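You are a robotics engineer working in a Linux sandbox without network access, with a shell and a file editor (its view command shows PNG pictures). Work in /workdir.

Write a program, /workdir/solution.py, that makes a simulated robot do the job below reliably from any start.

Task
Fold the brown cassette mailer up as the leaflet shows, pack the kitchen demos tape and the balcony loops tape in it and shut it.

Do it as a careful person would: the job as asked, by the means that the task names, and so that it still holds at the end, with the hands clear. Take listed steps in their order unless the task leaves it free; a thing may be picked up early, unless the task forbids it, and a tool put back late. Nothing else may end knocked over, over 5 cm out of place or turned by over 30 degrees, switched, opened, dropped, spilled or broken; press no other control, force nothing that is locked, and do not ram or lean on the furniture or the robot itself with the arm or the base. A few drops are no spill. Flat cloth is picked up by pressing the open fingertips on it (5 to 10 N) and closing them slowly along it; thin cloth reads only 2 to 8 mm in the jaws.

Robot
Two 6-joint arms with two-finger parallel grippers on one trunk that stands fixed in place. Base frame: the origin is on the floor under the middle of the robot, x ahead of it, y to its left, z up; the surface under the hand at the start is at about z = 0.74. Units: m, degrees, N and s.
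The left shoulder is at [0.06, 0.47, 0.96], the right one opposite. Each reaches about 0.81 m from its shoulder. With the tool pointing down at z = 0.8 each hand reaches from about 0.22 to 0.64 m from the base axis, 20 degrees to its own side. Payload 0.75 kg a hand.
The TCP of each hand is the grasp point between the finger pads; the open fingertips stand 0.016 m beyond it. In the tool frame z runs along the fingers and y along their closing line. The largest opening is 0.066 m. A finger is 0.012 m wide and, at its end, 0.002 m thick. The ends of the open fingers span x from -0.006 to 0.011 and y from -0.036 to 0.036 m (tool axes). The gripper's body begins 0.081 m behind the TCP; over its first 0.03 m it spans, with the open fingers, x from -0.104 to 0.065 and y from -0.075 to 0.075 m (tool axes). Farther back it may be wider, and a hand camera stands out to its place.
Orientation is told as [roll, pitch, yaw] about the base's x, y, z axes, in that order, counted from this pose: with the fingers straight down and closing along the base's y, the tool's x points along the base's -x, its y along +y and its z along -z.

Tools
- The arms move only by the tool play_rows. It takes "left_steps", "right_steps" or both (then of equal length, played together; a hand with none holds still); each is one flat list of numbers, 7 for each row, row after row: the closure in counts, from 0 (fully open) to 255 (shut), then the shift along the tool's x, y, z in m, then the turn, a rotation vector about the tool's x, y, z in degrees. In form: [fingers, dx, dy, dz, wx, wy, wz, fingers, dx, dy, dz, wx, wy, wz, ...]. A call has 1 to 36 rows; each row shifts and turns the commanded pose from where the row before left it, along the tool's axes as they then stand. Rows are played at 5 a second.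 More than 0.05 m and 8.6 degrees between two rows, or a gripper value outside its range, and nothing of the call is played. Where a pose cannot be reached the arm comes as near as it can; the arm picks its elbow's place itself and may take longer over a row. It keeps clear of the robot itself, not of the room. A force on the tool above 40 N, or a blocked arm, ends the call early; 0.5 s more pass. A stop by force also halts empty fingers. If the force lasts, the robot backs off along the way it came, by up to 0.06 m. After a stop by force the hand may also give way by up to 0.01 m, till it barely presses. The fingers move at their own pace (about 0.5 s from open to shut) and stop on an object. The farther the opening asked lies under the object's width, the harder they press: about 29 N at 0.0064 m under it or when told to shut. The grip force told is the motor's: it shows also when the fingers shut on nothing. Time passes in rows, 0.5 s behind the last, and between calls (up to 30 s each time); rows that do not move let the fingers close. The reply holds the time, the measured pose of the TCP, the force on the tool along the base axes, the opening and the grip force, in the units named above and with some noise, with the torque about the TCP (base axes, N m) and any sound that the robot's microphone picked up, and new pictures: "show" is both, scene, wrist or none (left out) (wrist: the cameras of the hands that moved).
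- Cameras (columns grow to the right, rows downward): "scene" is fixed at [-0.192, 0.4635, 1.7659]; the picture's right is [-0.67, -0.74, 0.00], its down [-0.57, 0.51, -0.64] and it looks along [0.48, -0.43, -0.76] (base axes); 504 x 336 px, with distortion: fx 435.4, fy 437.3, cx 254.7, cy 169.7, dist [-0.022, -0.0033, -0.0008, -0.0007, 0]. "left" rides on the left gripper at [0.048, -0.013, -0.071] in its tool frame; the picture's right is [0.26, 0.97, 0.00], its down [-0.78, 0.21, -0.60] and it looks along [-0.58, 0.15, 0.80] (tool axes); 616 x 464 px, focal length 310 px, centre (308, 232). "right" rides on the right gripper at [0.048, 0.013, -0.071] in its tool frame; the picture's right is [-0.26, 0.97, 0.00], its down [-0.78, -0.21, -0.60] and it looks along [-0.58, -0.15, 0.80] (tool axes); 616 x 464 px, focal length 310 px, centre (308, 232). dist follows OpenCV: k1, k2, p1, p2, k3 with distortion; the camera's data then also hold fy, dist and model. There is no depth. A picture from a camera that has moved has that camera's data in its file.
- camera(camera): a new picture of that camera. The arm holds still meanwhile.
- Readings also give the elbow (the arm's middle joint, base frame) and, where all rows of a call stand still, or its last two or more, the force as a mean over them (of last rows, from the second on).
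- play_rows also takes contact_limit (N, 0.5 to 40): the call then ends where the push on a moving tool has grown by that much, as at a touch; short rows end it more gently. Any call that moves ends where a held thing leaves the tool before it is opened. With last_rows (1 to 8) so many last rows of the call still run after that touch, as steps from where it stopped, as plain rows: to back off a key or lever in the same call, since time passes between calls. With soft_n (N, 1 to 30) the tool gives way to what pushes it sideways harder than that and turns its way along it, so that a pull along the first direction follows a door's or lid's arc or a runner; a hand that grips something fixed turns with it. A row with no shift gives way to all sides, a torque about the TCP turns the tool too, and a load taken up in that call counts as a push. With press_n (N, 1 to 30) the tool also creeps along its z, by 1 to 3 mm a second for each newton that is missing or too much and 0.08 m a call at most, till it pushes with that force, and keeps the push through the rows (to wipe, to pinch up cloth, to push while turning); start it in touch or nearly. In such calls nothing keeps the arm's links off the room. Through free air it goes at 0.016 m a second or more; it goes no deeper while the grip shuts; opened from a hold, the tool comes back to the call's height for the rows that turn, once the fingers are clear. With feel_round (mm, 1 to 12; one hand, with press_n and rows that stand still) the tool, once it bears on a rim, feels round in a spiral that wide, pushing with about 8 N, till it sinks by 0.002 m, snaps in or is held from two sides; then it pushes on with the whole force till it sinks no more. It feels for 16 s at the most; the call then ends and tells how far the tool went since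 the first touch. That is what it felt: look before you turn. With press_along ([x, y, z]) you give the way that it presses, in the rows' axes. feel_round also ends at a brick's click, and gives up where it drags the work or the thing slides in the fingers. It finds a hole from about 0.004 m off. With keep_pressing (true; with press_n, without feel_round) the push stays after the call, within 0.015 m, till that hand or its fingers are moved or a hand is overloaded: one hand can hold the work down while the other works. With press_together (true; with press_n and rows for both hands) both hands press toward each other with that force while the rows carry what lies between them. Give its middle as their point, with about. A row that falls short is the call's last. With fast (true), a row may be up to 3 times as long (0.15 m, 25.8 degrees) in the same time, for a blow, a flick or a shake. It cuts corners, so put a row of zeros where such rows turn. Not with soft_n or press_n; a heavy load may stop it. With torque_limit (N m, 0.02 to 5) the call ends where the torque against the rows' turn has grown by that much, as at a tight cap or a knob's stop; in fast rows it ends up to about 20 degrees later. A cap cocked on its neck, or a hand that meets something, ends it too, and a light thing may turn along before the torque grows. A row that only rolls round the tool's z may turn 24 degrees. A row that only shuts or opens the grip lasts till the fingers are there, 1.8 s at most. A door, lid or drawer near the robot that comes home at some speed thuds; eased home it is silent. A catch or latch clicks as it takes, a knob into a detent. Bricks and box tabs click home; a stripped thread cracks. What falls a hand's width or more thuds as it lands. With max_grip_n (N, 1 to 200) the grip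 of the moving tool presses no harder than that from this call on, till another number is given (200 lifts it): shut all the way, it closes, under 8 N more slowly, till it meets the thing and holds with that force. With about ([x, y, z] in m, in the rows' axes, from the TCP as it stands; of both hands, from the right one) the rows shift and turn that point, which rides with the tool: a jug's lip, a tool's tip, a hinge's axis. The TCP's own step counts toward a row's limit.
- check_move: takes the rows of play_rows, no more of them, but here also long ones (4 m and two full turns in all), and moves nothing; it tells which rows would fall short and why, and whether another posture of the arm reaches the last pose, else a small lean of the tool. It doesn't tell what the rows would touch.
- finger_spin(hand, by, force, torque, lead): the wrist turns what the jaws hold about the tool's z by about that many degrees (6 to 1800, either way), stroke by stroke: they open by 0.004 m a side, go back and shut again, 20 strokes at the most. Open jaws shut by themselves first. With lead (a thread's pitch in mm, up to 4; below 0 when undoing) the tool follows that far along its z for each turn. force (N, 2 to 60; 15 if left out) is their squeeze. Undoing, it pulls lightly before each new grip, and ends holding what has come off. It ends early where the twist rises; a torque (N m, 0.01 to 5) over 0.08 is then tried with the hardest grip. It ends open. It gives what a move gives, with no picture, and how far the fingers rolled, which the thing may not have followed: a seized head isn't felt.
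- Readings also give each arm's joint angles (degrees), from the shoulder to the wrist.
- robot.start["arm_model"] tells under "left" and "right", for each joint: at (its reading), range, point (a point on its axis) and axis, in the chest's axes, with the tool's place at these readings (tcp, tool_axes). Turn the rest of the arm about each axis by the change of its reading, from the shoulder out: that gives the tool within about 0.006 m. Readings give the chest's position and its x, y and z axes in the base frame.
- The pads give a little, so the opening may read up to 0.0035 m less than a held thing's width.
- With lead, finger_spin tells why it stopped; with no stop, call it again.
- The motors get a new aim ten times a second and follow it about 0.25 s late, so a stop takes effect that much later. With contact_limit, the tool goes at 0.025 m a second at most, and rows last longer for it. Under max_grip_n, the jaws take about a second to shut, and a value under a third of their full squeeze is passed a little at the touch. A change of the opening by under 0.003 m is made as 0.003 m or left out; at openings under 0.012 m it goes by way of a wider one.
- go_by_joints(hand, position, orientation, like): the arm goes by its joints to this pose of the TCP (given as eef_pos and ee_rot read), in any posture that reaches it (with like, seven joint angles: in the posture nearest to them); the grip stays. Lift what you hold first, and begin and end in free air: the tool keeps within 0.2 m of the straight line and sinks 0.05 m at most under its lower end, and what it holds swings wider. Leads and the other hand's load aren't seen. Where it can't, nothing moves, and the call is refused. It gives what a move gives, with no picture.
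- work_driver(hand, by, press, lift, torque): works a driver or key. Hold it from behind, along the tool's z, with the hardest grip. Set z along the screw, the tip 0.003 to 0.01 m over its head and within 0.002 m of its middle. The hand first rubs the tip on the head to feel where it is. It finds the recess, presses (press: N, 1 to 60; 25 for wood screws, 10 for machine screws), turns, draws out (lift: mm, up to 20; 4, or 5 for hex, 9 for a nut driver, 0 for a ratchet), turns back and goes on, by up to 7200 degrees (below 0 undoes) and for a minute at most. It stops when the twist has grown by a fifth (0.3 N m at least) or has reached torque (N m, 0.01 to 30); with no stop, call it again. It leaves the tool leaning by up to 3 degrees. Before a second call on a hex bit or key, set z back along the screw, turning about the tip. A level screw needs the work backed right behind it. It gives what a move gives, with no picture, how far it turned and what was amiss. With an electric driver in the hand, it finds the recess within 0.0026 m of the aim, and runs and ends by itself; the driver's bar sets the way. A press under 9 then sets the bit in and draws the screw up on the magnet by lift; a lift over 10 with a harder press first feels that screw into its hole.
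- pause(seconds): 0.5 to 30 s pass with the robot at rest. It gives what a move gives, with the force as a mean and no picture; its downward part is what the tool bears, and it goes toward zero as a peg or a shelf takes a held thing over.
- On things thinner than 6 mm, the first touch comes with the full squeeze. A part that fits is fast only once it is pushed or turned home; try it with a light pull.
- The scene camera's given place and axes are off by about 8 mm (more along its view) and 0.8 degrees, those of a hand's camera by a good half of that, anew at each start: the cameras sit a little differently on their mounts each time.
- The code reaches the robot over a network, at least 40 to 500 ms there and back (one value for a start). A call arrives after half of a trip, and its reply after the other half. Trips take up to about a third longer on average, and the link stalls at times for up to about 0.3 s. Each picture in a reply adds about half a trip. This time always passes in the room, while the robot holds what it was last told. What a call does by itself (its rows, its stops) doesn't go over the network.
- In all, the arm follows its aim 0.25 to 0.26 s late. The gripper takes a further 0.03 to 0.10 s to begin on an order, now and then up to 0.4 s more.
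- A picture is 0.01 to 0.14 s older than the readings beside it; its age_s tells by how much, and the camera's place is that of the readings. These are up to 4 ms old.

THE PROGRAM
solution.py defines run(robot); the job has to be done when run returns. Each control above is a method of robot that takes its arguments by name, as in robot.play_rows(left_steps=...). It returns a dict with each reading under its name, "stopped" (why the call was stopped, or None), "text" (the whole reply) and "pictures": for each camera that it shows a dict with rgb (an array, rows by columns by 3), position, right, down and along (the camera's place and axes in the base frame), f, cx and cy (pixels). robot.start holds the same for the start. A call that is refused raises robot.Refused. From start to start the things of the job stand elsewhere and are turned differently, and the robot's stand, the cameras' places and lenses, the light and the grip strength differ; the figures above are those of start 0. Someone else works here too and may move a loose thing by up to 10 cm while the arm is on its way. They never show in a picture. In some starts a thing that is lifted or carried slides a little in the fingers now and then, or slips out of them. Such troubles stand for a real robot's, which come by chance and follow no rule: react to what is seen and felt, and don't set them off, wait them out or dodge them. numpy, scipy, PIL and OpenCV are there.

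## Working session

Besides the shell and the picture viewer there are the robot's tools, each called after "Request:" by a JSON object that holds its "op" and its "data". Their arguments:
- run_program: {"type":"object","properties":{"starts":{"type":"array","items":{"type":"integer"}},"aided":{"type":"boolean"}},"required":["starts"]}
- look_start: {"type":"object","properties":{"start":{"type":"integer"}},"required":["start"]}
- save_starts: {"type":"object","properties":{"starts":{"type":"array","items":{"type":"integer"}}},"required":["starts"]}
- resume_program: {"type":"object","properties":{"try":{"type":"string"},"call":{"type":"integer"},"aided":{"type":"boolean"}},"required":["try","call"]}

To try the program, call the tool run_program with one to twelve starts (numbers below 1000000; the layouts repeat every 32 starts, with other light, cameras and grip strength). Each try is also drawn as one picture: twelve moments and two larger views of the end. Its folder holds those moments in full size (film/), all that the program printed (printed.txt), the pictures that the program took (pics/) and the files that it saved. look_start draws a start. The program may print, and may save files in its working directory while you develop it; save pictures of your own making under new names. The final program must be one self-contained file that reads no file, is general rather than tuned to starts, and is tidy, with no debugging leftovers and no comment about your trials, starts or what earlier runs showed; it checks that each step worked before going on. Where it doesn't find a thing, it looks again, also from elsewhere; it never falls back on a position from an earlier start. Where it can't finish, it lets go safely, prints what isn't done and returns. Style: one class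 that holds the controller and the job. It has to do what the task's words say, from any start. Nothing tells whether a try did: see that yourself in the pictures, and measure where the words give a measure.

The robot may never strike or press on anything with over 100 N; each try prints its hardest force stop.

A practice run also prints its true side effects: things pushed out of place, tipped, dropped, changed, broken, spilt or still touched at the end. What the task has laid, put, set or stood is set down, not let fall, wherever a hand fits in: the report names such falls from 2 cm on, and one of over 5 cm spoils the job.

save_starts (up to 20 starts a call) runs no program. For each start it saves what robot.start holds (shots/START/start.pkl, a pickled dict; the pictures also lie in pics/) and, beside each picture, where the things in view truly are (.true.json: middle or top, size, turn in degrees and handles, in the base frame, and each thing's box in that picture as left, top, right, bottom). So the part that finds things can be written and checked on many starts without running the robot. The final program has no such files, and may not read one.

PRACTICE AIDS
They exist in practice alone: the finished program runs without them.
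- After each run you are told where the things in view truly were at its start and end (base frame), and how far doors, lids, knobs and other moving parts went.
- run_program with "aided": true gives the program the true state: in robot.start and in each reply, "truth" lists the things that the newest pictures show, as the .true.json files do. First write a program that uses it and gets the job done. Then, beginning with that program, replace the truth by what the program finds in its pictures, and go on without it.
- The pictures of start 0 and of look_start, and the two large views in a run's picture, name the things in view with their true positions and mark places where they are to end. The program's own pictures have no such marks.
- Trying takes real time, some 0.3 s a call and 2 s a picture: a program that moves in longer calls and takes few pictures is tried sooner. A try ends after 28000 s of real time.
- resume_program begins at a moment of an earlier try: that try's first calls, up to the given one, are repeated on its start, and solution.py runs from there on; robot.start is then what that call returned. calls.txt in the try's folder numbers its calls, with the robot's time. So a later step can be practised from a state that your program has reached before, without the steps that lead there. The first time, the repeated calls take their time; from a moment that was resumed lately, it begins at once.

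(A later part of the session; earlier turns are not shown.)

Request:
{"op": "run_program", "data": {"starts": [83,59,56,51,61,62,63,64], "aided": true}}

```text
start 83: the program ran to its end; ended at 1185 s after 403 calls; force stops 1, the hardest at 43 N; side effects: none; picture: runs/087_start83/film.png
truly, at the start (base frame, m): brown cassette mailer middle [0.328, 0.07, 0.741], turned -113.0 degrees; kitchen demos tape middle [0.434, -0.173, 0.784], turned -87.0 degrees; brown cassette mailer inside top [0.331, 0.069, 0.743], turned -113.0 degrees; balcony loops tape middle [0.438, -0.253, 0.784], turned -87.0 degrees; brown cassette mailer left outer wall middle [0.371, 0.174, 0.741], turned to -0.0 degrees (shut 90.0, open 0.0); brown cassette mailer right inner wall middle [0.259, -0.092, 0.741], turned to 0.0 degrees (shut 90.0, open 0.0); brown cassette mailer left front ear middle [0.294, 0.196, 0.741], turned to -0.0 degrees (shut 90.0, open 0.0); brown cassette mailer left wall top middle [0.384, 0.204, 0.741], turned to 0.0 degrees (shut 90.0, open 0.0); brown cassette mailer front wall middle [0.253, 0.102, 0.741], turned to 0.0 degrees (shut 90.0, open 0.0); brown cassette mailer right wall top middle [0.272, -0.063, 0.741], turned to 0.0 degrees (shut 90.0, open 0.0); tape stand middle [0.436, -0.213, 0.753], turned -87.0 degrees; brown cassette mailer left back ear middle [0.441, 0.134, 0.741], turned to 0.0 degrees (shut 90.0, open 0.0); brown cassette mailer right back ear middle [0.362, -0.055, 0.741], turned to 0.0 degrees (shut 90.0, open 0.0); brown cassette mailer back wall middle [0.403, 0.039, 0.741], turned to -0.0 degrees (shut 90.0, open 0.0); brown cassette mailer left inner wall middle [0.396, 0.233, 0.741], turned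 to 0.0 degrees (shut 90.0, open 0.0); brown cassette mailer right outer wall middle [0.284, -0.033, 0.741], turned to -0.0 degrees (shut 90.0, open 0.0)
truly, at the end (base frame, m): brown cassette mailer middle [0.352, 0.201, 0.755], turned -96.0 degrees; kitchen demos tape middle [0.434, -0.173, 0.784], turned -87.0 degrees; brown cassette mailer inside top [0.356, 0.2, 0.755], turned -96.0 degrees; balcony loops tape middle [0.438, -0.253, 0.784], turned -87.0 degrees; brown cassette mailer left front ear middle [0.333, 0.295, 0.794], turned to 59.3 degrees (shut 90.0, open 0.0); brown cassette mailer front wall middle [0.304, 0.206, 0.797], turned to 79.6 degrees (shut 90.0, open 0.0); brown cassette mailer left wall top middle [0.368, 0.345, 0.756], turned to 0.6 degrees (shut 90.0, open 0.0); brown cassette mailer right front ear middle [0.318, 0.124, 0.794], turned to 90.0 degrees (shut 90.0, open 0.0); brown cassette mailer left outer wall middle [0.364, 0.313, 0.755], turned to 0.8 degrees (shut 90.0, open 0.0); brown cassette mailer left inner wall middle [0.372, 0.376, 0.757], turned to 0.6 degrees (shut 90.0, open 0.0); brown cassette mailer right inner wall middle [0.333, 0.025, 0.755], turned to -0.2 degrees (shut 90.0, open 0.0); brown cassette mailer right wall top middle [0.337, 0.057, 0.755], turned to -0.1 degrees (shut 90.0, open 0.0); brown cassette mailer left back ear middle [0.44, 0.282, 0.763], turned to 64.5 degrees (shut 90.0, open 0.0); brown cassette mailer right outer wall middle [0.34, 0.089, 0.755], turned to -0.0 degrees (shut 90.0, open 0.0); brown cassette mailer right back ear middle [0.419, 0.09, 0.742], turned to -0.0 degrees (shut 90.0, open 0.0); brown cassette mailer back wall middle [0.432, 0.192, 0.742], turned to 14.7 degrees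 (shut 90.0, open 0.0)
truly, parts that move: brown cassette mailer left outer wall turns from 90 (shut) to 0 (open) degrees: -0 at the start, -0 to 4.2 on the way, 0.8 at the end; brown cassette mailer right inner wall turns from 90 (shut) to 0 (open) degrees: 0 at the start, -0.3 to 0.2 on the way, -0.2 at the end; brown cassette mailer left front ear turns from 90 (shut) to 0 (open) degrees: -0 at the start, -29 to 143 on the way, 59.3 at the end; brown cassette mailer left wall top turns from 90 (shut) to 0 (open) degrees: 0 at the start, -0.1 to 5.7 on the way, 0.6 at the end; brown cassette mailer front wall turns from 90 (shut) to 0 (open) degrees: 0 at the start, 0 to 143.1 on the way, 79.6 at the end; brown cassette mailer right wall top turns from 90 (shut) to 0 (open) degrees: 0 at the start, -0.1 to 0.3 on the way, -0.1 at the end; brown cassette mailer left back ear turns from 90 (shut) to 0 (open) degrees: 0 at the start, -21.8 to 137.5 on the way, 64.5 at the end; brown cassette mailer right back ear turns from 90 (shut) to 0 (open) degrees: 0 at the start, -4.2 to 0.8 on the way, -0 at the end
1 setbacks; stopped by hook

start 59: the program ran to its end; ended at 1169 s after 436 calls; force stops 4, the hardest at 43 N; side effects: none; picture: runs/087_start59/film.png
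truly, at the start (base frame, m): brown cassette mailer middle [0.317, 0.061, 0.741], turned -101.0 degrees; kitchen demos tape middle [0.396, -0.138, 0.784], turned -110.0 degrees; brown cassette mailer inside top [0.321, 0.06, 0.743], turned -101.0 degrees; balcony loops tape middle [0.368, -0.213, 0.784], turned -110.0 degrees; tape stand middle [0.382, -0.176, 0.753], turned -110.0 degrees; brown cassette mailer right inner wall middle [0.282, -0.112, 0.741], turned to 0.0 degrees (shut 90.0, open 0.0); brown cassette mailer right wall top middle [0.289, -0.081, 0.741], turned to 0.0 degrees (shut 90.0, open 0.0); brown cassette mailer right back ear middle [0.376, -0.055, 0.741], turned to 0.0 degrees (shut 90.0, open 0.0); brown cassette mailer back wall middle [0.397, 0.045, 0.741], turned to -0.0 degrees (shut 90.0, open 0.0); brown cassette mailer left outer wall middle [0.34, 0.172, 0.741], turned to -0.0 degrees (shut 90.0, open 0.0); brown cassette mailer right outer wall middle [0.295, -0.049, 0.741], turned to -0.0 degrees (shut 90.0, open 0.0); brown cassette mailer front wall middle [0.238, 0.077, 0.741], turned to 0.0 degrees (shut 90.0, open 0.0); brown cassette mailer right lid wing middle [0.458, -0.062, 0.741], turned to 0.0 degrees (shut 90.0, open 0.0); brown cassette mailer left back ear middle [0.416, 0.146, 0.741], turned to 0.0 degrees (shut 90.0, open 0.0); blue synth plug middle [0.52, -0.306, 0.747], turned -90.0 degrees; brown cassette mailer left wall top middle [0.346, 0.203, 0.741], turned to 0.0 degrees (shut 90.0, open 0.0)
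truly, at the end (base frame, m): brown cassette mailer middle [0.327, 0.097, 0.741], turned -101.0 degrees; kitchen demos tape middle [0.396, -0.138, 0.784], turned -110.0 degrees; brown cassette mailer inside top [0.331, 0.096, 0.743], turned -101.0 degrees; balcony loops tape middle [0.368, -0.213, 0.784], turned -110.0 degrees; brown cassette mailer right lid wing middle [0.384, -0.009, 0.848], turned to 4.1 degrees (shut 90.0, open 0.0); brown cassette mailer tuck flap middle [0.422, 0.078, 0.921], turned to -0.0 degrees (shut 90.0, open 0.0); brown cassette mailer left lid wing middle [0.418, 0.173, 0.849], turned to 13.0 degrees (shut 90.0, open 0.0); brown cassette mailer right inner wall middle [0.299, -0.045, 0.785], turned to 67.6 degrees (shut 90.0, open 0.0); brown cassette mailer lid middle [0.404, 0.082, 0.847], turned to -0.8 degrees (shut 90.0, open 0.0); brown cassette mailer left front ear middle [0.312, 0.19, 0.771], turned to 70.6 degrees (shut 90.0, open 0.0); brown cassette mailer right back ear middle [0.348, 0.002, 0.773], turned to 65.0 degrees (shut 90.0, open 0.0); brown cassette mailer right front ear middle [0.279, 0.02, 0.771], turned to 77.5 degrees (shut 90.0, open 0.0); brown cassette mailer right wall top middle [0.299, -0.043, 0.756], turned to 13.1 degrees (shut 90.0, open 0.0); brown cassette mailer left back ear middle [0.383, 0.178, 0.773], turned to 64.1 degrees (shut 90.0, open 0.0); brown cassette mailer left inner wall middle [0.362, 0.27, 0.75], turned to 0.6 degrees (shut 90.0, open 0.0); brown cassette mailer right outer wall middle [0.305, -0.013, 0.748], turned to 12.4 degrees (shut 90.0, open 0.0)
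truly, parts that move: brown cassette mailer right inner wall turns from 90 (shut) to 0 (open) degrees: 0 at the start, -0.1 to 129.4 on the way, 67.6 at the end; brown cassette mailer right wall top turns from 90 (shut) to 0 (open) degrees: 0 at the start, -4.2 to 84.1 on the way, 13.1 at the end; brown cassette mailer right back ear turns from 90 (shut) to 0 (open) degrees: 0 at the start, -7.2 to 135.3 on the way, 65 at the end; brown cassette mailer back wall turns from 90 (shut) to 0 (open) degrees: -0 at the start, -0.2 to 132.9 on the way, 76.7 at the end; brown cassette mailer left outer wall turns from 90 (shut) to 0 (open) degrees: -0 at the start, -0 to 23.3 on the way, 5.1 at the end; brown cassette mailer right outer wall turns from 90 (shut) to 0 (open) degrees: -0 at the start, -0 to 87.9 on the way, 12.4 at the end; brown cassette mailer front wall turns from 90 (shut) to 0 (open) degrees: 0 at the start, 0 to 144.3 on the way, 84.7 at the end; brown cassette mailer right lid wing turns from 90 (shut) to 0 (open) degrees: 0 at the start, 0 to 4.8 on the way, 4.1 at the end
4 setbacks; stopped by hook

start 56: the program ran to its end; ended at 1479 s after 511 calls; force stops 1, the hardest at 40 N; side effects: none; picture: runs/087_start56/film.png
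truly, at the start (base frame, m): brown cassette mailer middle [0.323, 0.172, 0.741], turned -101.0 degrees; kitchen demos tape middle [0.374, -0.11, 0.784], turned -74.0 degrees; brown cassette mailer inside top [0.327, 0.172, 0.743], turned -101.0 degrees; balcony loops tape middle [0.397, -0.187, 0.784], turned -74.0 degrees; brown cassette mailer left back ear middle [0.421, 0.259, 0.741], turned to 0.0 degrees (shut 90.0, open 0.0); brown cassette mailer left outer wall middle [0.344, 0.283, 0.741], turned to -0.0 degrees (shut 90.0, open 0.0); brown cassette mailer left wall top middle [0.35, 0.315, 0.741], turned to 0.0 degrees (shut 90.0, open 0.0); brown cassette mailer left inner wall middle [0.356, 0.346, 0.741], turned to 0.0 degrees (shut 90.0, open 0.0); brown cassette mailer left lid wing middle [0.5, 0.234, 0.741], turned to 0.0 degrees (shut 90.0, open 0.0); brown cassette mailer back wall middle [0.403, 0.157, 0.741], turned to -0.0 degrees (shut 90.0, open 0.0); brown cassette mailer left front ear middle [0.264, 0.288, 0.741], turned to -0.0 degrees (shut 90.0, open 0.0); brown cassette mailer lid middle [0.482, 0.142, 0.741], turned to -0.0 degrees (shut 90.0, open 0.0); brown cassette mailer front wall middle [0.243, 0.187, 0.741], turned to 0.0 degrees (shut 90.0, open 0.0); tape stand middle [0.385, -0.148, 0.753], turned -74.0 degrees; brown cassette mailer right inner wall middle [0.291, -0.001, 0.741], turned to 0.0 degrees (shut 90.0, open 0.0); brown cassette mailer tuck flap middle [0.557, 0.128, 0.741], turned to -0.0 degrees (shut 90.0, open 0.0)
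truly, at the end (base frame, m): brown cassette mailer left wall top middle [0.373, 0.2, 0.8], turned to 88.9 degrees (shut 90.0, open 0.0); brown cassette mailer right wall top middle [0.343, 0.042, 0.799], turned to 91.3 degrees (shut 90.0, open 0.0); brown cassette mailer left lid wing middle [0.372, 0.19, 0.776], turned to 94.7 degrees (shut 90.0, open 0.0); brown cassette mailer right lid wing middle [0.346, 0.053, 0.776], turned to 97.4 degrees (shut 90.0, open 0.0); brown cassette mailer right outer wall middle [0.343, 0.039, 0.771], turned to 89.5 degrees (shut 90.0, open 0.0); brown cassette mailer left outer wall middle [0.373, 0.203, 0.771], turned to 89.5 degrees (shut 90.0, open 0.0); brown cassette mailer left inner wall middle [0.372, 0.196, 0.771], turned to 90.4 degrees (shut 90.0, open 0.0); brown cassette mailer right inner wall middle [0.344, 0.046, 0.771], turned to 88.0 degrees (shut 90.0, open 0.0); brown cassette mailer lid middle [0.358, 0.121, 0.797], turned to 91.4 degrees (shut 90.0, open 0.0); brown cassette mailer front wall middle [0.306, 0.131, 0.77], turned to 89.2 degrees (shut 90.0, open 0.0); brown cassette mailer tuck flap middle [0.309, 0.13, 0.769], turned to 88.2 degrees (shut 90.0, open 0.0); brown cassette mailer back wall middle [0.409, 0.112, 0.771], turned to 91.2 degrees (shut 90.0, open 0.0); tape stand middle [0.385, -0.148, 0.753], turned -74.0 degrees; mailer leaflet middle [0.727, 0.143, 0.873], turned -96.0 degrees; blue synth plug middle [0.52, -0.305, 0.747], turned -90.0 degrees
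truly, parts that move: brown cassette mailer left back ear turns from 90 (shut) to 0 (open) degrees: 0 at the start, -21.6 to 143.6 on the way, 89.5 at the end; brown cassette mailer left outer wall turns from 90 (shut) to 0 (open) degrees: -0 at the start, -0 to 90.2 on the way, 89.5 at the end; brown cassette mailer left wall top turns from 90 (shut) to 0 (open) degrees: 0 at the start, 0 to 98.6 on the way, 88.9 at the end; brown cassette mailer left inner wall turns from 90 (shut) to 0 (open) degrees: 0 at the start, 0 to 111.3 on the way, 90.4 at the end; brown cassette mailer left lid wing turns from 90 (shut) to 0 (open) degrees: 0 at the start, -1.5 to 162.4 on the way, 94.7 at the end; brown cassette mailer back wall turns from 90 (shut) to 0 (open) degrees: -0 at the start, -0.1 to 133.3 on the way, 91.2 at the end; brown cassette mailer left front ear turns from 90 (shut) to 0 (open) degrees: -0 at the start, -28.8 to 143.7 on the way, 89.4 at the end; brown cassette mailer lid turns from 90 (shut) to 0 (open) degrees: -0 at the start, -3.9 to 91.4 on the way, 91.4 at the end
0 setbacks; Done: both tapes are packed and the mailer is shut.

start 51: the program ran to its end; ended at 1548 s after 545 calls; force stops 0; side effects: none; picture: runs/087_start51/film.png
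truly, at the start (base frame, m): brown cassette mailer middle [0.328, 0.07, 0.741], turned -113.0 degrees; kitchen demos tape middle [0.434, -0.173, 0.784], turned -87.0 degrees; brown cassette mailer inside top [0.331, 0.069, 0.743], turned -113.0 degrees; balcony loops tape middle [0.438, -0.253, 0.784], turned -87.0 degrees; brown cassette mailer left outer wall middle [0.371, 0.174, 0.741], turned to -0.0 degrees (shut 90.0, open 0.0); brown cassette mailer left front ear middle [0.294, 0.196, 0.741], turned to -0.0 degrees (shut 90.0, open 0.0); brown cassette mailer left wall top middle [0.384, 0.204, 0.741], turned to 0.0 degrees (shut 90.0, open 0.0); brown cassette mailer front wall middle [0.253, 0.102, 0.741], turned to 0.0 degrees (shut 90.0, open 0.0); brown cassette mailer left back ear middle [0.441, 0.134, 0.741], turned to 0.0 degrees (shut 90.0, open 0.0); brown cassette mailer left inner wall middle [0.396, 0.233, 0.741], turned to 0.0 degrees (shut 90.0, open 0.0); brown cassette mailer back wall middle [0.403, 0.039, 0.741], turned to -0.0 degrees (shut 90.0, open 0.0); brown cassette mailer right front ear middle [0.214, 0.007, 0.741], turned to -0.0 degrees (shut 90.0, open 0.0); brown cassette mailer right outer wall middle [0.284, -0.033, 0.741], turned to -0.0 degrees (shut 90.0, open 0.0); brown cassette mailer left lid wing middle [0.513, 0.093, 0.741], turned to 0.0 degrees (shut 90.0, open 0.0); brown cassette mailer right inner wall middle [0.259, -0.092, 0.741], turned to 0.0 degrees (shut 90.0, open 0.0); brown cassette mailer lid middle [0.477, 0.008, 0.741], turned to -0.0 degrees (shut 90.0, open 0.0)
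truly, at the end (base frame, m): brown cassette mailer right wall top middle [0.36, 0.033, 0.8], turned to 82.1 degrees (shut 90.0, open 0.0); brown cassette mailer left wall top middle [0.389, 0.191, 0.8], turned to 89.9 degrees (shut 90.0, open 0.0); brown cassette mailer right lid wing middle [0.363, 0.042, 0.776], turned to 92.7 degrees (shut 90.0, open 0.0); brown cassette mailer left lid wing middle [0.388, 0.181, 0.776], turned to 96.1 degrees (shut 90.0, open 0.0); brown cassette mailer right outer wall middle [0.36, 0.03, 0.771], turned to 89.6 degrees (shut 90.0, open 0.0); brown cassette mailer right inner wall middle [0.361, 0.037, 0.772], turned to 97.1 degrees (shut 90.0, open 0.0); brown cassette mailer left outer wall middle [0.389, 0.195, 0.771], turned to 89.5 degrees (shut 90.0, open 0.0); brown cassette mailer left inner wall middle [0.388, 0.187, 0.771], turned to 89.4 degrees (shut 90.0, open 0.0); brown cassette mailer lid middle [0.375, 0.112, 0.797], turned to 91.5 degrees (shut 90.0, open 0.0); brown cassette mailer front wall middle [0.322, 0.122, 0.77], turned to 89.3 degrees (shut 90.0, open 0.0); brown cassette mailer tuck flap middle [0.325, 0.121, 0.769], turned to 88.1 degrees (shut 90.0, open 0.0); brown cassette mailer back wall middle [0.425, 0.103, 0.771], turned to 91.1 degrees (shut 90.0, open 0.0); tape stand middle [0.436, -0.213, 0.753], turned -87.0 degrees; mailer leaflet middle [0.749, 0.117, 0.873], turned -95.0 degrees
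truly, parts that move: brown cassette mailer left outer wall turns from 90 (shut) to 0 (open) degrees: -0 at the start, -0.1 to 90.4 on the way, 89.5 at the end; brown cassette mailer left front ear turns from 90 (shut) to 0 (open) degrees: -0 at the start, -29.1 to 144.5 on the way, 89.4 at the end; brown cassette mailer left wall top turns from 90 (shut) to 0 (open) degrees: 0 at the start, 0 to 98.7 on the way, 89.9 at the end; brown cassette mailer front wall turns from 90 (shut) to 0 (open) degrees: 0 at the start, 0 to 143.2 on the way, 89.3 at the end; brown cassette mailer left back ear turns from 90 (shut) to 0 (open) degrees: 0 at the start, -21.2 to 148.5 on the way, 89.5 at the end; brown cassette mailer left inner wall turns from 90 (shut) to 0 (open) degrees: 0 at the start, 0 to 111.5 on the way, 89.4 at the end; brown cassette mailer back wall turns from 90 (shut) to 0 (open) degrees: -0 at the start, -0.1 to 133.9 on the way, 91.1 at the end; brown cassette mailer right front ear turns from 90 (shut) to 0 (open) degrees: -0 at the start, -14.9 to 147 on the way, 89.5 at the end
0 setbacks; Done: both tapes are packed and the mailer is shut.

start 61: the program ran to its end; ended at 1553 s after 545 calls; force stops 1, the hardest at 41 N; side effects: none; picture: runs/087_start61/film.png
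truly, at the start (base frame, m): brown cassette mailer middle [0.353, 0.184, 0.741], turned -122.0 degrees; kitchen demos tape middle [0.359, -0.129, 0.784], turned -97.0 degrees; brown cassette mailer inside top [0.356, 0.182, 0.743], turned -122.0 degrees; balcony loops tape middle [0.349, -0.208, 0.784], turned -97.0 degrees; brown cassette mailer front wall middle [0.284, 0.226, 0.741], turned to 0.0 degrees (shut 90.0, open 0.0); brown cassette mailer right inner wall middle [0.261, 0.033, 0.741], turned to 0.0 degrees (shut 90.0, open 0.0); brown cassette mailer left outer wall middle [0.412, 0.28, 0.741], turned to -0.0 degrees (shut 90.0, open 0.0); tape stand middle [0.354, -0.169, 0.753], turned -97.0 degrees; brown cassette mailer left front ear middle [0.339, 0.314, 0.741], turned to -0.0 degrees (shut 90.0, open 0.0); brown cassette mailer right wall top middle [0.277, 0.061, 0.741], turned to 0.0 degrees (shut 90.0, open 0.0); brown cassette mailer left wall top middle [0.429, 0.307, 0.741], turned to 0.0 degrees (shut 90.0, open 0.0); brown cassette mailer back wall middle [0.423, 0.141, 0.741], turned to -0.0 degrees (shut 90.0, open 0.0); brown cassette mailer left back ear middle [0.475, 0.23, 0.741], turned to 0.0 degrees (shut 90.0, open 0.0); brown cassette mailer right back ear middle [0.367, 0.054, 0.741], turned to 0.0 degrees (shut 90.0, open 0.0); brown cassette mailer right outer wall middle [0.294, 0.088, 0.741], turned to -0.0 degrees (shut 90.0, open 0.0); brown cassette mailer left inner wall middle [0.446, 0.335, 0.741], turned to 0.0 degrees (shut 90.0, open 0.0)
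truly, at the end (base frame, m): brown cassette mailer left wall top middle [0.374, 0.196, 0.8], turned to 90.4 degrees (shut 90.0, open 0.0); brown cassette mailer right wall top middle [0.341, 0.039, 0.8], turned to 88.3 degrees (shut 90.0, open 0.0); brown cassette mailer left lid wing middle [0.373, 0.185, 0.776], turned to 96.7 degrees (shut 90.0, open 0.0); brown cassette mailer right lid wing middle [0.345, 0.049, 0.776], turned to 96.8 degrees (shut 90.0, open 0.0); brown cassette mailer left outer wall middle [0.374, 0.199, 0.771], turned to 89.5 degrees (shut 90.0, open 0.0); brown cassette mailer right outer wall middle [0.341, 0.035, 0.771], turned to 89.5 degrees (shut 90.0, open 0.0); brown cassette mailer left inner wall middle [0.373, 0.192, 0.771], turned to 88.9 degrees (shut 90.0, open 0.0); brown cassette mailer right inner wall middle [0.342, 0.042, 0.771], turned to 91.0 degrees (shut 90.0, open 0.0); brown cassette mailer lid middle [0.358, 0.117, 0.797], turned to 91.4 degrees (shut 90.0, open 0.0); brown cassette mailer front wall middle [0.306, 0.128, 0.77], turned to 89.3 degrees (shut 90.0, open 0.0); brown cassette mailer tuck flap middle [0.309, 0.127, 0.769], turned to 88.1 degrees (shut 90.0, open 0.0); brown cassette mailer back wall middle [0.408, 0.107, 0.771], turned to 91.2 degrees (shut 90.0, open 0.0); tape stand middle [0.353, -0.172, 0.753], turned -97.0 degrees; mailer leaflet middle [0.717, 0.178, 0.873], turned -94.0 degrees; blue synth plug middle [0.52, -0.305, 0.747], turned -90.0 degrees
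truly, parts that move: brown cassette mailer front wall turns from 90 (shut) to 0 (open) degrees: 0 at the start, 0 to 144.6 on the way, 89.3 at the end; brown cassette mailer right inner wall turns from 90 (shut) to 0 (open) degrees: 0 at the start, -0.2 to 110.6 on the way, 91 at the end; brown cassette mailer left outer wall turns from 90 (shut) to 0 (open) degrees: -0 at the start, -0 to 90.4 on the way, 89.5 at the end; brown cassette mailer left front ear turns from 90 (shut) to 0 (open) degrees: -0 at the start, -26.9 to 146.3 on the way, 89.4 at the end; brown cassette mailer right wall top turns from 90 (shut) to 0 (open) degrees: 0 at the start, -0.1 to 91.1 on the way, 88.3 at the end; brown cassette mailer left wall top turns from 90 (shut) to 0 (open) degrees: 0 at the start, 0 to 98.3 on the way, 90.4 at the end; brown cassette mailer back wall turns from 90 (shut) to 0 (open) degrees: -0 at the start, -0.1 to 132.9 on the way, 91.2 at the end; brown cassette mailer left back ear turns from 90 (shut) to 0 (open) degrees: 0 at the start, -21.8 to 143.2 on the way, 89.4 at the end
1 setbacks; Done: both tapes are packed and the mailer is shut.

start 62: the program ran to its end; ended at 1550 s after 580 calls; force stops 1, the hardest at 41 N; side effects: none; picture: runs/087_start62/film.png
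truly, at the start (base frame, m): brown cassette mailer middle [0.362, 0.094, 0.741], turned -112.0 degrees; kitchen demos tape middle [0.4, -0.224, 0.784], turned -77.0 degrees; brown cassette mailer inside top [0.366, 0.093, 0.743], turned -112.0 degrees; balcony loops tape middle [0.419, -0.302, 0.784], turned -77.0 degrees; brown cassette mailer front wall middle [0.287, 0.125, 0.741], turned to 0.0 degrees (shut 90.0, open 0.0); brown cassette mailer left front ear middle [0.327, 0.22, 0.741], turned to -0.0 degrees (shut 90.0, open 0.0); brown cassette mailer left outer wall middle [0.405, 0.199, 0.741], turned to -0.0 degrees (shut 90.0, open 0.0); brown cassette mailer back wall middle [0.438, 0.064, 0.741], turned to -0.0 degrees (shut 90.0, open 0.0); brown cassette mailer right front ear middle [0.249, 0.03, 0.741], turned to -0.0 degrees (shut 90.0, open 0.0); brown cassette mailer right outer wall middle [0.32, -0.01, 0.741], turned to -0.0 degrees (shut 90.0, open 0.0); brown cassette mailer left wall top middle [0.417, 0.229, 0.741], turned to 0.0 degrees (shut 90.0, open 0.0); brown cassette mailer left back ear middle [0.475, 0.159, 0.741], turned to 0.0 degrees (shut 90.0, open 0.0); brown cassette mailer right wall top middle [0.307, -0.04, 0.741], turned to 0.0 degrees (shut 90.0, open 0.0); brown cassette mailer right back ear middle [0.397, -0.031, 0.741], turned to 0.0 degrees (shut 90.0, open 0.0); brown cassette mailer left inner wall middle [0.429, 0.258, 0.741], turned to 0.0 degrees (shut 90.0, open 0.0); brown cassette mailer right inner wall middle [0.295, -0.069, 0.741], turned to 0.0 degrees (shut 90.0, open 0.0)
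truly, at the end (base frame, m): brown cassette mailer left wall top middle [0.374, 0.193, 0.8], turned to 89.6 degrees (shut 90.0, open 0.0); brown cassette mailer right wall top middle [0.348, 0.035, 0.8], turned to 87.2 degrees (shut 90.0, open 0.0); brown cassette mailer left lid wing middle [0.374, 0.183, 0.776], turned to 96.0 degrees (shut 90.0, open 0.0); brown cassette mailer right lid wing middle [0.351, 0.045, 0.776], turned to 95.6 degrees (shut 90.0, open 0.0); brown cassette mailer left outer wall middle [0.375, 0.196, 0.771], turned to 89.5 degrees (shut 90.0, open 0.0); brown cassette mailer left inner wall middle [0.374, 0.189, 0.771], turned to 89.7 degrees (shut 90.0, open 0.0); brown cassette mailer right outer wall middle [0.348, 0.031, 0.771], turned to 89.5 degrees (shut 90.0, open 0.0); brown cassette mailer right inner wall middle [0.349, 0.038, 0.771], turned to 92.1 degrees (shut 90.0, open 0.0); brown cassette mailer lid middle [0.362, 0.114, 0.797], turned to 91.5 degrees (shut 90.0, open 0.0); brown cassette mailer front wall middle [0.309, 0.122, 0.77], turned to 89.3 degrees (shut 90.0, open 0.0); brown cassette mailer tuck flap middle [0.312, 0.122, 0.769], turned to 88.1 degrees (shut 90.0, open 0.0); brown cassette mailer back wall middle [0.413, 0.105, 0.771], turned to 91.1 degrees (shut 90.0, open 0.0); tape stand middle [0.41, -0.263, 0.753], turned -77.0 degrees
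truly, parts that move: brown cassette mailer front wall turns from 90 (shut) to 0 (open) degrees: 0 at the start, 0 to 144.6 on the way, 89.3 at the end; brown cassette mailer left front ear turns from 90 (shut) to 0 (open) degrees: -0 at the start, -28.1 to 145.1 on the way, 89.4 at the end; brown cassette mailer left outer wall turns from 90 (shut) to 0 (open) degrees: -0 at the start, -0 to 90.4 on the way, 89.5 at the end; brown cassette mailer back wall turns from 90 (shut) to 0 (open) degrees: -0 at the start, -0.1 to 133.5 on the way, 91.1 at the end; brown cassette mailer right front ear turns from 90 (shut) to 0 (open) degrees: -0 at the start, -22.9 to 145.8 on the way, 89.4 at the end; brown cassette mailer right outer wall turns from 90 (shut) to 0 (open) degrees: -0 at the start, -0 to 90.5 on the way, 89.5 at the end; brown cassette mailer left wall top turns from 90 (shut) to 0 (open) degrees: 0 at the start, 0 to 98.5 on the way, 89.6 at the end; brown cassette mailer left back ear turns from 90 (shut) to 0 (open) degrees: 0 at the start, -21.1 to 150.1 on the way, 89.5 at the end
2 setbacks; Done: both tapes are packed and the mailer is shut.

start 63: the program ran to its end; ended at 1239 s after 449 calls; force stops 1, the hardest at 42 N; side effects: none; picture: runs/087_start63/film.png
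truly, at the start (base frame, m): brown cassette mailer middle [0.279, 0.143, 0.741], turned -100.0 degrees; kitchen demos tape middle [0.359, -0.167, 0.784], turned -92.0 degrees; brown cassette mailer inside top [0.282, 0.142, 0.743], turned -100.0 degrees; balcony loops tape middle [0.356, -0.247, 0.784], turned -92.0 degrees; brown cassette mailer back wall middle [0.359, 0.129, 0.741], turned to -0.0 degrees (shut 90.0, open 0.0); brown cassette mailer lid middle [0.438, 0.115, 0.741], turned to -0.0 degrees (shut 90.0, open 0.0); brown cassette mailer left back ear middle [0.375, 0.23, 0.741], turned to 0.0 degrees (shut 90.0, open 0.0); brown cassette mailer left lid wing middle [0.454, 0.207, 0.741], turned to 0.0 degrees (shut 90.0, open 0.0); brown cassette mailer tuck flap middle [0.513, 0.102, 0.741], turned to -0.0 degrees (shut 90.0, open 0.0); brown cassette mailer left outer wall middle [0.298, 0.253, 0.741], turned to -0.0 degrees (shut 90.0, open 0.0); brown cassette mailer right lid wing middle [0.422, 0.023, 0.741], turned to 0.0 degrees (shut 90.0, open 0.0); brown cassette mailer right back ear middle [0.34, 0.028, 0.741], turned to 0.0 degrees (shut 90.0, open 0.0); tape stand middle [0.357, -0.207, 0.753], turned -92.0 degrees; brown cassette mailer left wall top middle [0.303, 0.285, 0.741], turned to 0.0 degrees (shut 90.0, open 0.0); brown cassette mailer right outer wall middle [0.259, 0.032, 0.741], turned to -0.0 degrees (shut 90.0, open 0.0); brown cassette mailer left inner wall middle [0.308, 0.317, 0.741], turned to 0.0 degrees (shut 90.0, open 0.0)
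truly, at the end (base frame, m): brown cassette mailer middle [0.331, 0.087, 0.741], turned -100.0 degrees; kitchen demos tape middle [0.359, -0.167, 0.784], turned -92.0 degrees; brown cassette mailer inside top [0.335, 0.086, 0.743], turned -100.0 degrees; balcony loops tape middle [0.356, -0.247, 0.784], turned -92.0 degrees; brown cassette mailer tuck flap middle [0.438, 0.067, 0.918], turned to -0.0 degrees (shut 90.0, open 0.0); brown cassette mailer right lid wing middle [0.399, -0.02, 0.846], turned to -0.4 degrees (shut 90.0, open 0.0); brown cassette mailer right inner wall middle [0.314, -0.008, 0.809], turned to 72.5 degrees (shut 90.0, open 0.0); brown cassette mailer left lid wing middle [0.431, 0.163, 0.846], turned to 1.1 degrees (shut 90.0, open 0.0); brown cassette mailer lid middle [0.415, 0.072, 0.845], turned to -0.1 degrees (shut 90.0, open 0.0); brown cassette mailer right wall top middle [0.309, -0.031, 0.791], turned to 24.0 degrees (shut 90.0, open 0.0); brown cassette mailer right back ear middle [0.355, -0.003, 0.775], turned to 78.8 degrees (shut 90.0, open 0.0); brown cassette mailer right front ear middle [0.283, 0.013, 0.772], turned to 87.0 degrees (shut 90.0, open 0.0); brown cassette mailer right outer wall middle [0.313, -0.013, 0.765], turned to 51.9 degrees (shut 90.0, open 0.0); brown cassette mailer left front ear middle [0.312, 0.179, 0.772], turned to 70.9 degrees (shut 90.0, open 0.0); brown cassette mailer left back ear middle [0.387, 0.168, 0.774], turned to 64.4 degrees (shut 90.0, open 0.0); brown cassette mailer left inner wall middle [0.363, 0.26, 0.751], turned to 0.3 degrees (shut 90.0, open 0.0)
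truly, parts that move: brown cassette mailer back wall turns from 90 (shut) to 0 (open) degrees: -0 at the start, -0.1 to 133.2 on the way, 72.5 at the end; brown cassette mailer lid turns from 90 (shut) to 0 (open) degrees: -0 at the start, -0.6 to 0.3 on the way, -0.1 at the end; brown cassette mailer left back ear turns from 90 (shut) to 0 (open) degrees: 0 at the start, -21.5 to 136.7 on the way, 64.4 at the end; brown cassette mailer left lid wing turns from 90 (shut) to 0 (open) degrees: 0 at the start, 0 to 1.4 on the way, 1.1 at the end; brown cassette mailer tuck flap turns from 90 (shut) to 0 (open) degrees: -0 at the start, -0 to -0 on the way, -0 at the end; brown cassette mailer left outer wall turns from 90 (shut) to 0 (open) degrees: -0 at the start, -0 to 23.8 on the way, 5.8 at the end; brown cassette mailer right lid wing turns from 90 (shut) to 0 (open) degrees: 0 at the start, -1.3 to 0.6 on the way, -0.4 at the end; brown cassette mailer right back ear turns from 90 (shut) to 0 (open) degrees: 0 at the start, -6.3 to 132.6 on the way, 78.8 at the end
4 setbacks; stopped by hook

start 64: the program ran to its end; ended at 1471 s after 557 calls; force stops 0; side effects: none; picture: runs/087_start64/film.png
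truly, at the start (base frame, m): brown cassette mailer middle [0.331, 0.041, 0.741], turned -102.0 degrees; kitchen demos tape middle [0.412, -0.227, 0.784], turned -56.0 degrees; brown cassette mailer inside top [0.335, 0.04, 0.743], turned -102.0 degrees; balcony loops tape middle [0.457, -0.294, 0.784], turned -56.0 degrees; tape stand middle [0.435, -0.261, 0.753], turned -56.0 degrees; blue synth plug middle [0.57, -0.405, 0.747], turned -90.0 degrees; blue synth plug middle [0.57, -0.431, 0.747], turned -90.0 degrees; green synth plug middle [0.57, -0.451, 0.747], turned -90.0 degrees; brown cassette mailer front wall middle [0.252, 0.058, 0.741], turned to 0.0 degrees (shut 90.0, open 0.0); green synth plug middle [0.57, -0.477, 0.747], turned -90.0 degrees; white synth plug middle [0.57, -0.497, 0.747], turned -90.0 degrees; brown cassette mailer right front ear middle [0.231, -0.043, 0.741], turned to -0.0 degrees (shut 90.0, open 0.0); brown cassette mailer left front ear middle [0.274, 0.159, 0.741], turned to -0.0 degrees (shut 90.0, open 0.0); brown cassette mailer right outer wall middle [0.307, -0.069, 0.741], turned to -0.0 degrees (shut 90.0, open 0.0); brown cassette mailer left outer wall middle [0.355, 0.151, 0.741], turned to -0.0 degrees (shut 90.0, open 0.0); white synth plug middle [0.57, -0.523, 0.747], turned -90.0 degrees
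truly, at the end (base frame, m): brown cassette mailer right wall top middle [0.348, 0.042, 0.8], turned to 90.4 degrees (shut 90.0, open 0.0); brown cassette mailer left wall top middle [0.378, 0.2, 0.799], turned to 92.2 degrees (shut 90.0, open 0.0); brown cassette mailer right lid wing middle [0.351, 0.052, 0.776], turned to 94.8 degrees (shut 90.0, open 0.0); brown cassette mailer left lid wing middle [0.377, 0.189, 0.776], turned to 97.0 degrees (shut 90.0, open 0.0); brown cassette mailer right outer wall middle [0.347, 0.039, 0.771], turned to 89.5 degrees (shut 90.0, open 0.0); brown cassette mailer right inner wall middle [0.349, 0.046, 0.771], turned to 88.9 degrees (shut 90.0, open 0.0); brown cassette mailer left outer wall middle [0.379, 0.203, 0.771], turned to 89.5 degrees (shut 90.0, open 0.0); brown cassette mailer left inner wall middle [0.378, 0.196, 0.771], turned to 87.1 degrees (shut 90.0, open 0.0); brown cassette mailer lid middle [0.363, 0.121, 0.797], turned to 91.5 degrees (shut 90.0, open 0.0); brown cassette mailer front wall middle [0.311, 0.131, 0.77], turned to 89.3 degrees (shut 90.0, open 0.0); brown cassette mailer tuck flap middle [0.314, 0.13, 0.769], turned to 88.1 degrees (shut 90.0, open 0.0); brown cassette mailer back wall middle [0.414, 0.111, 0.771], turned to 91.1 degrees (shut 90.0, open 0.0); tape stand middle [0.435, -0.26, 0.753], turned -56.0 degrees
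truly, parts that move: brown cassette mailer front wall turns from 90 (shut) to 0 (open) degrees: 0 at the start, 0 to 142.8 on the way, 89.3 at the end; brown cassette mailer right front ear turns from 90 (shut) to 0 (open) degrees: -0 at the start, -13.5 to 145.8 on the way, 89.4 at the end; brown cassette mailer left front ear turns from 90 (shut) to 0 (open) degrees: -0 at the start, -26.6 to 144.1 on the way, 89.4 at the end; brown cassette mailer right outer wall turns from 90 (shut) to 0 (open) degrees: -0 at the start, -0 to 90.4 on the way, 89.5 at the end; brown cassette mailer left outer wall turns from 90 (shut) to 0 (open) degrees: -0 at the start, -0 to 90.4 on the way, 89.5 at the end; brown cassette mailer left wall top turns from 90 (shut) to 0 (open) degrees: 0 at the start, 0 to 98.4 on the way, 92.2 at the end; brown cassette mailer left inner wall turns from 90 (shut) to 0 (open) degrees: 0 at the start, 0 to 110.6 on the way, 87.1 at the end; brown cassette mailer left back ear turns from 90 (shut) to 0 (open) degrees: 0 at the start, -21.3 to 147 on the way, 89.5 at the end
1 setbacks; Done: both tapes are packed and the mailer is shut.
```

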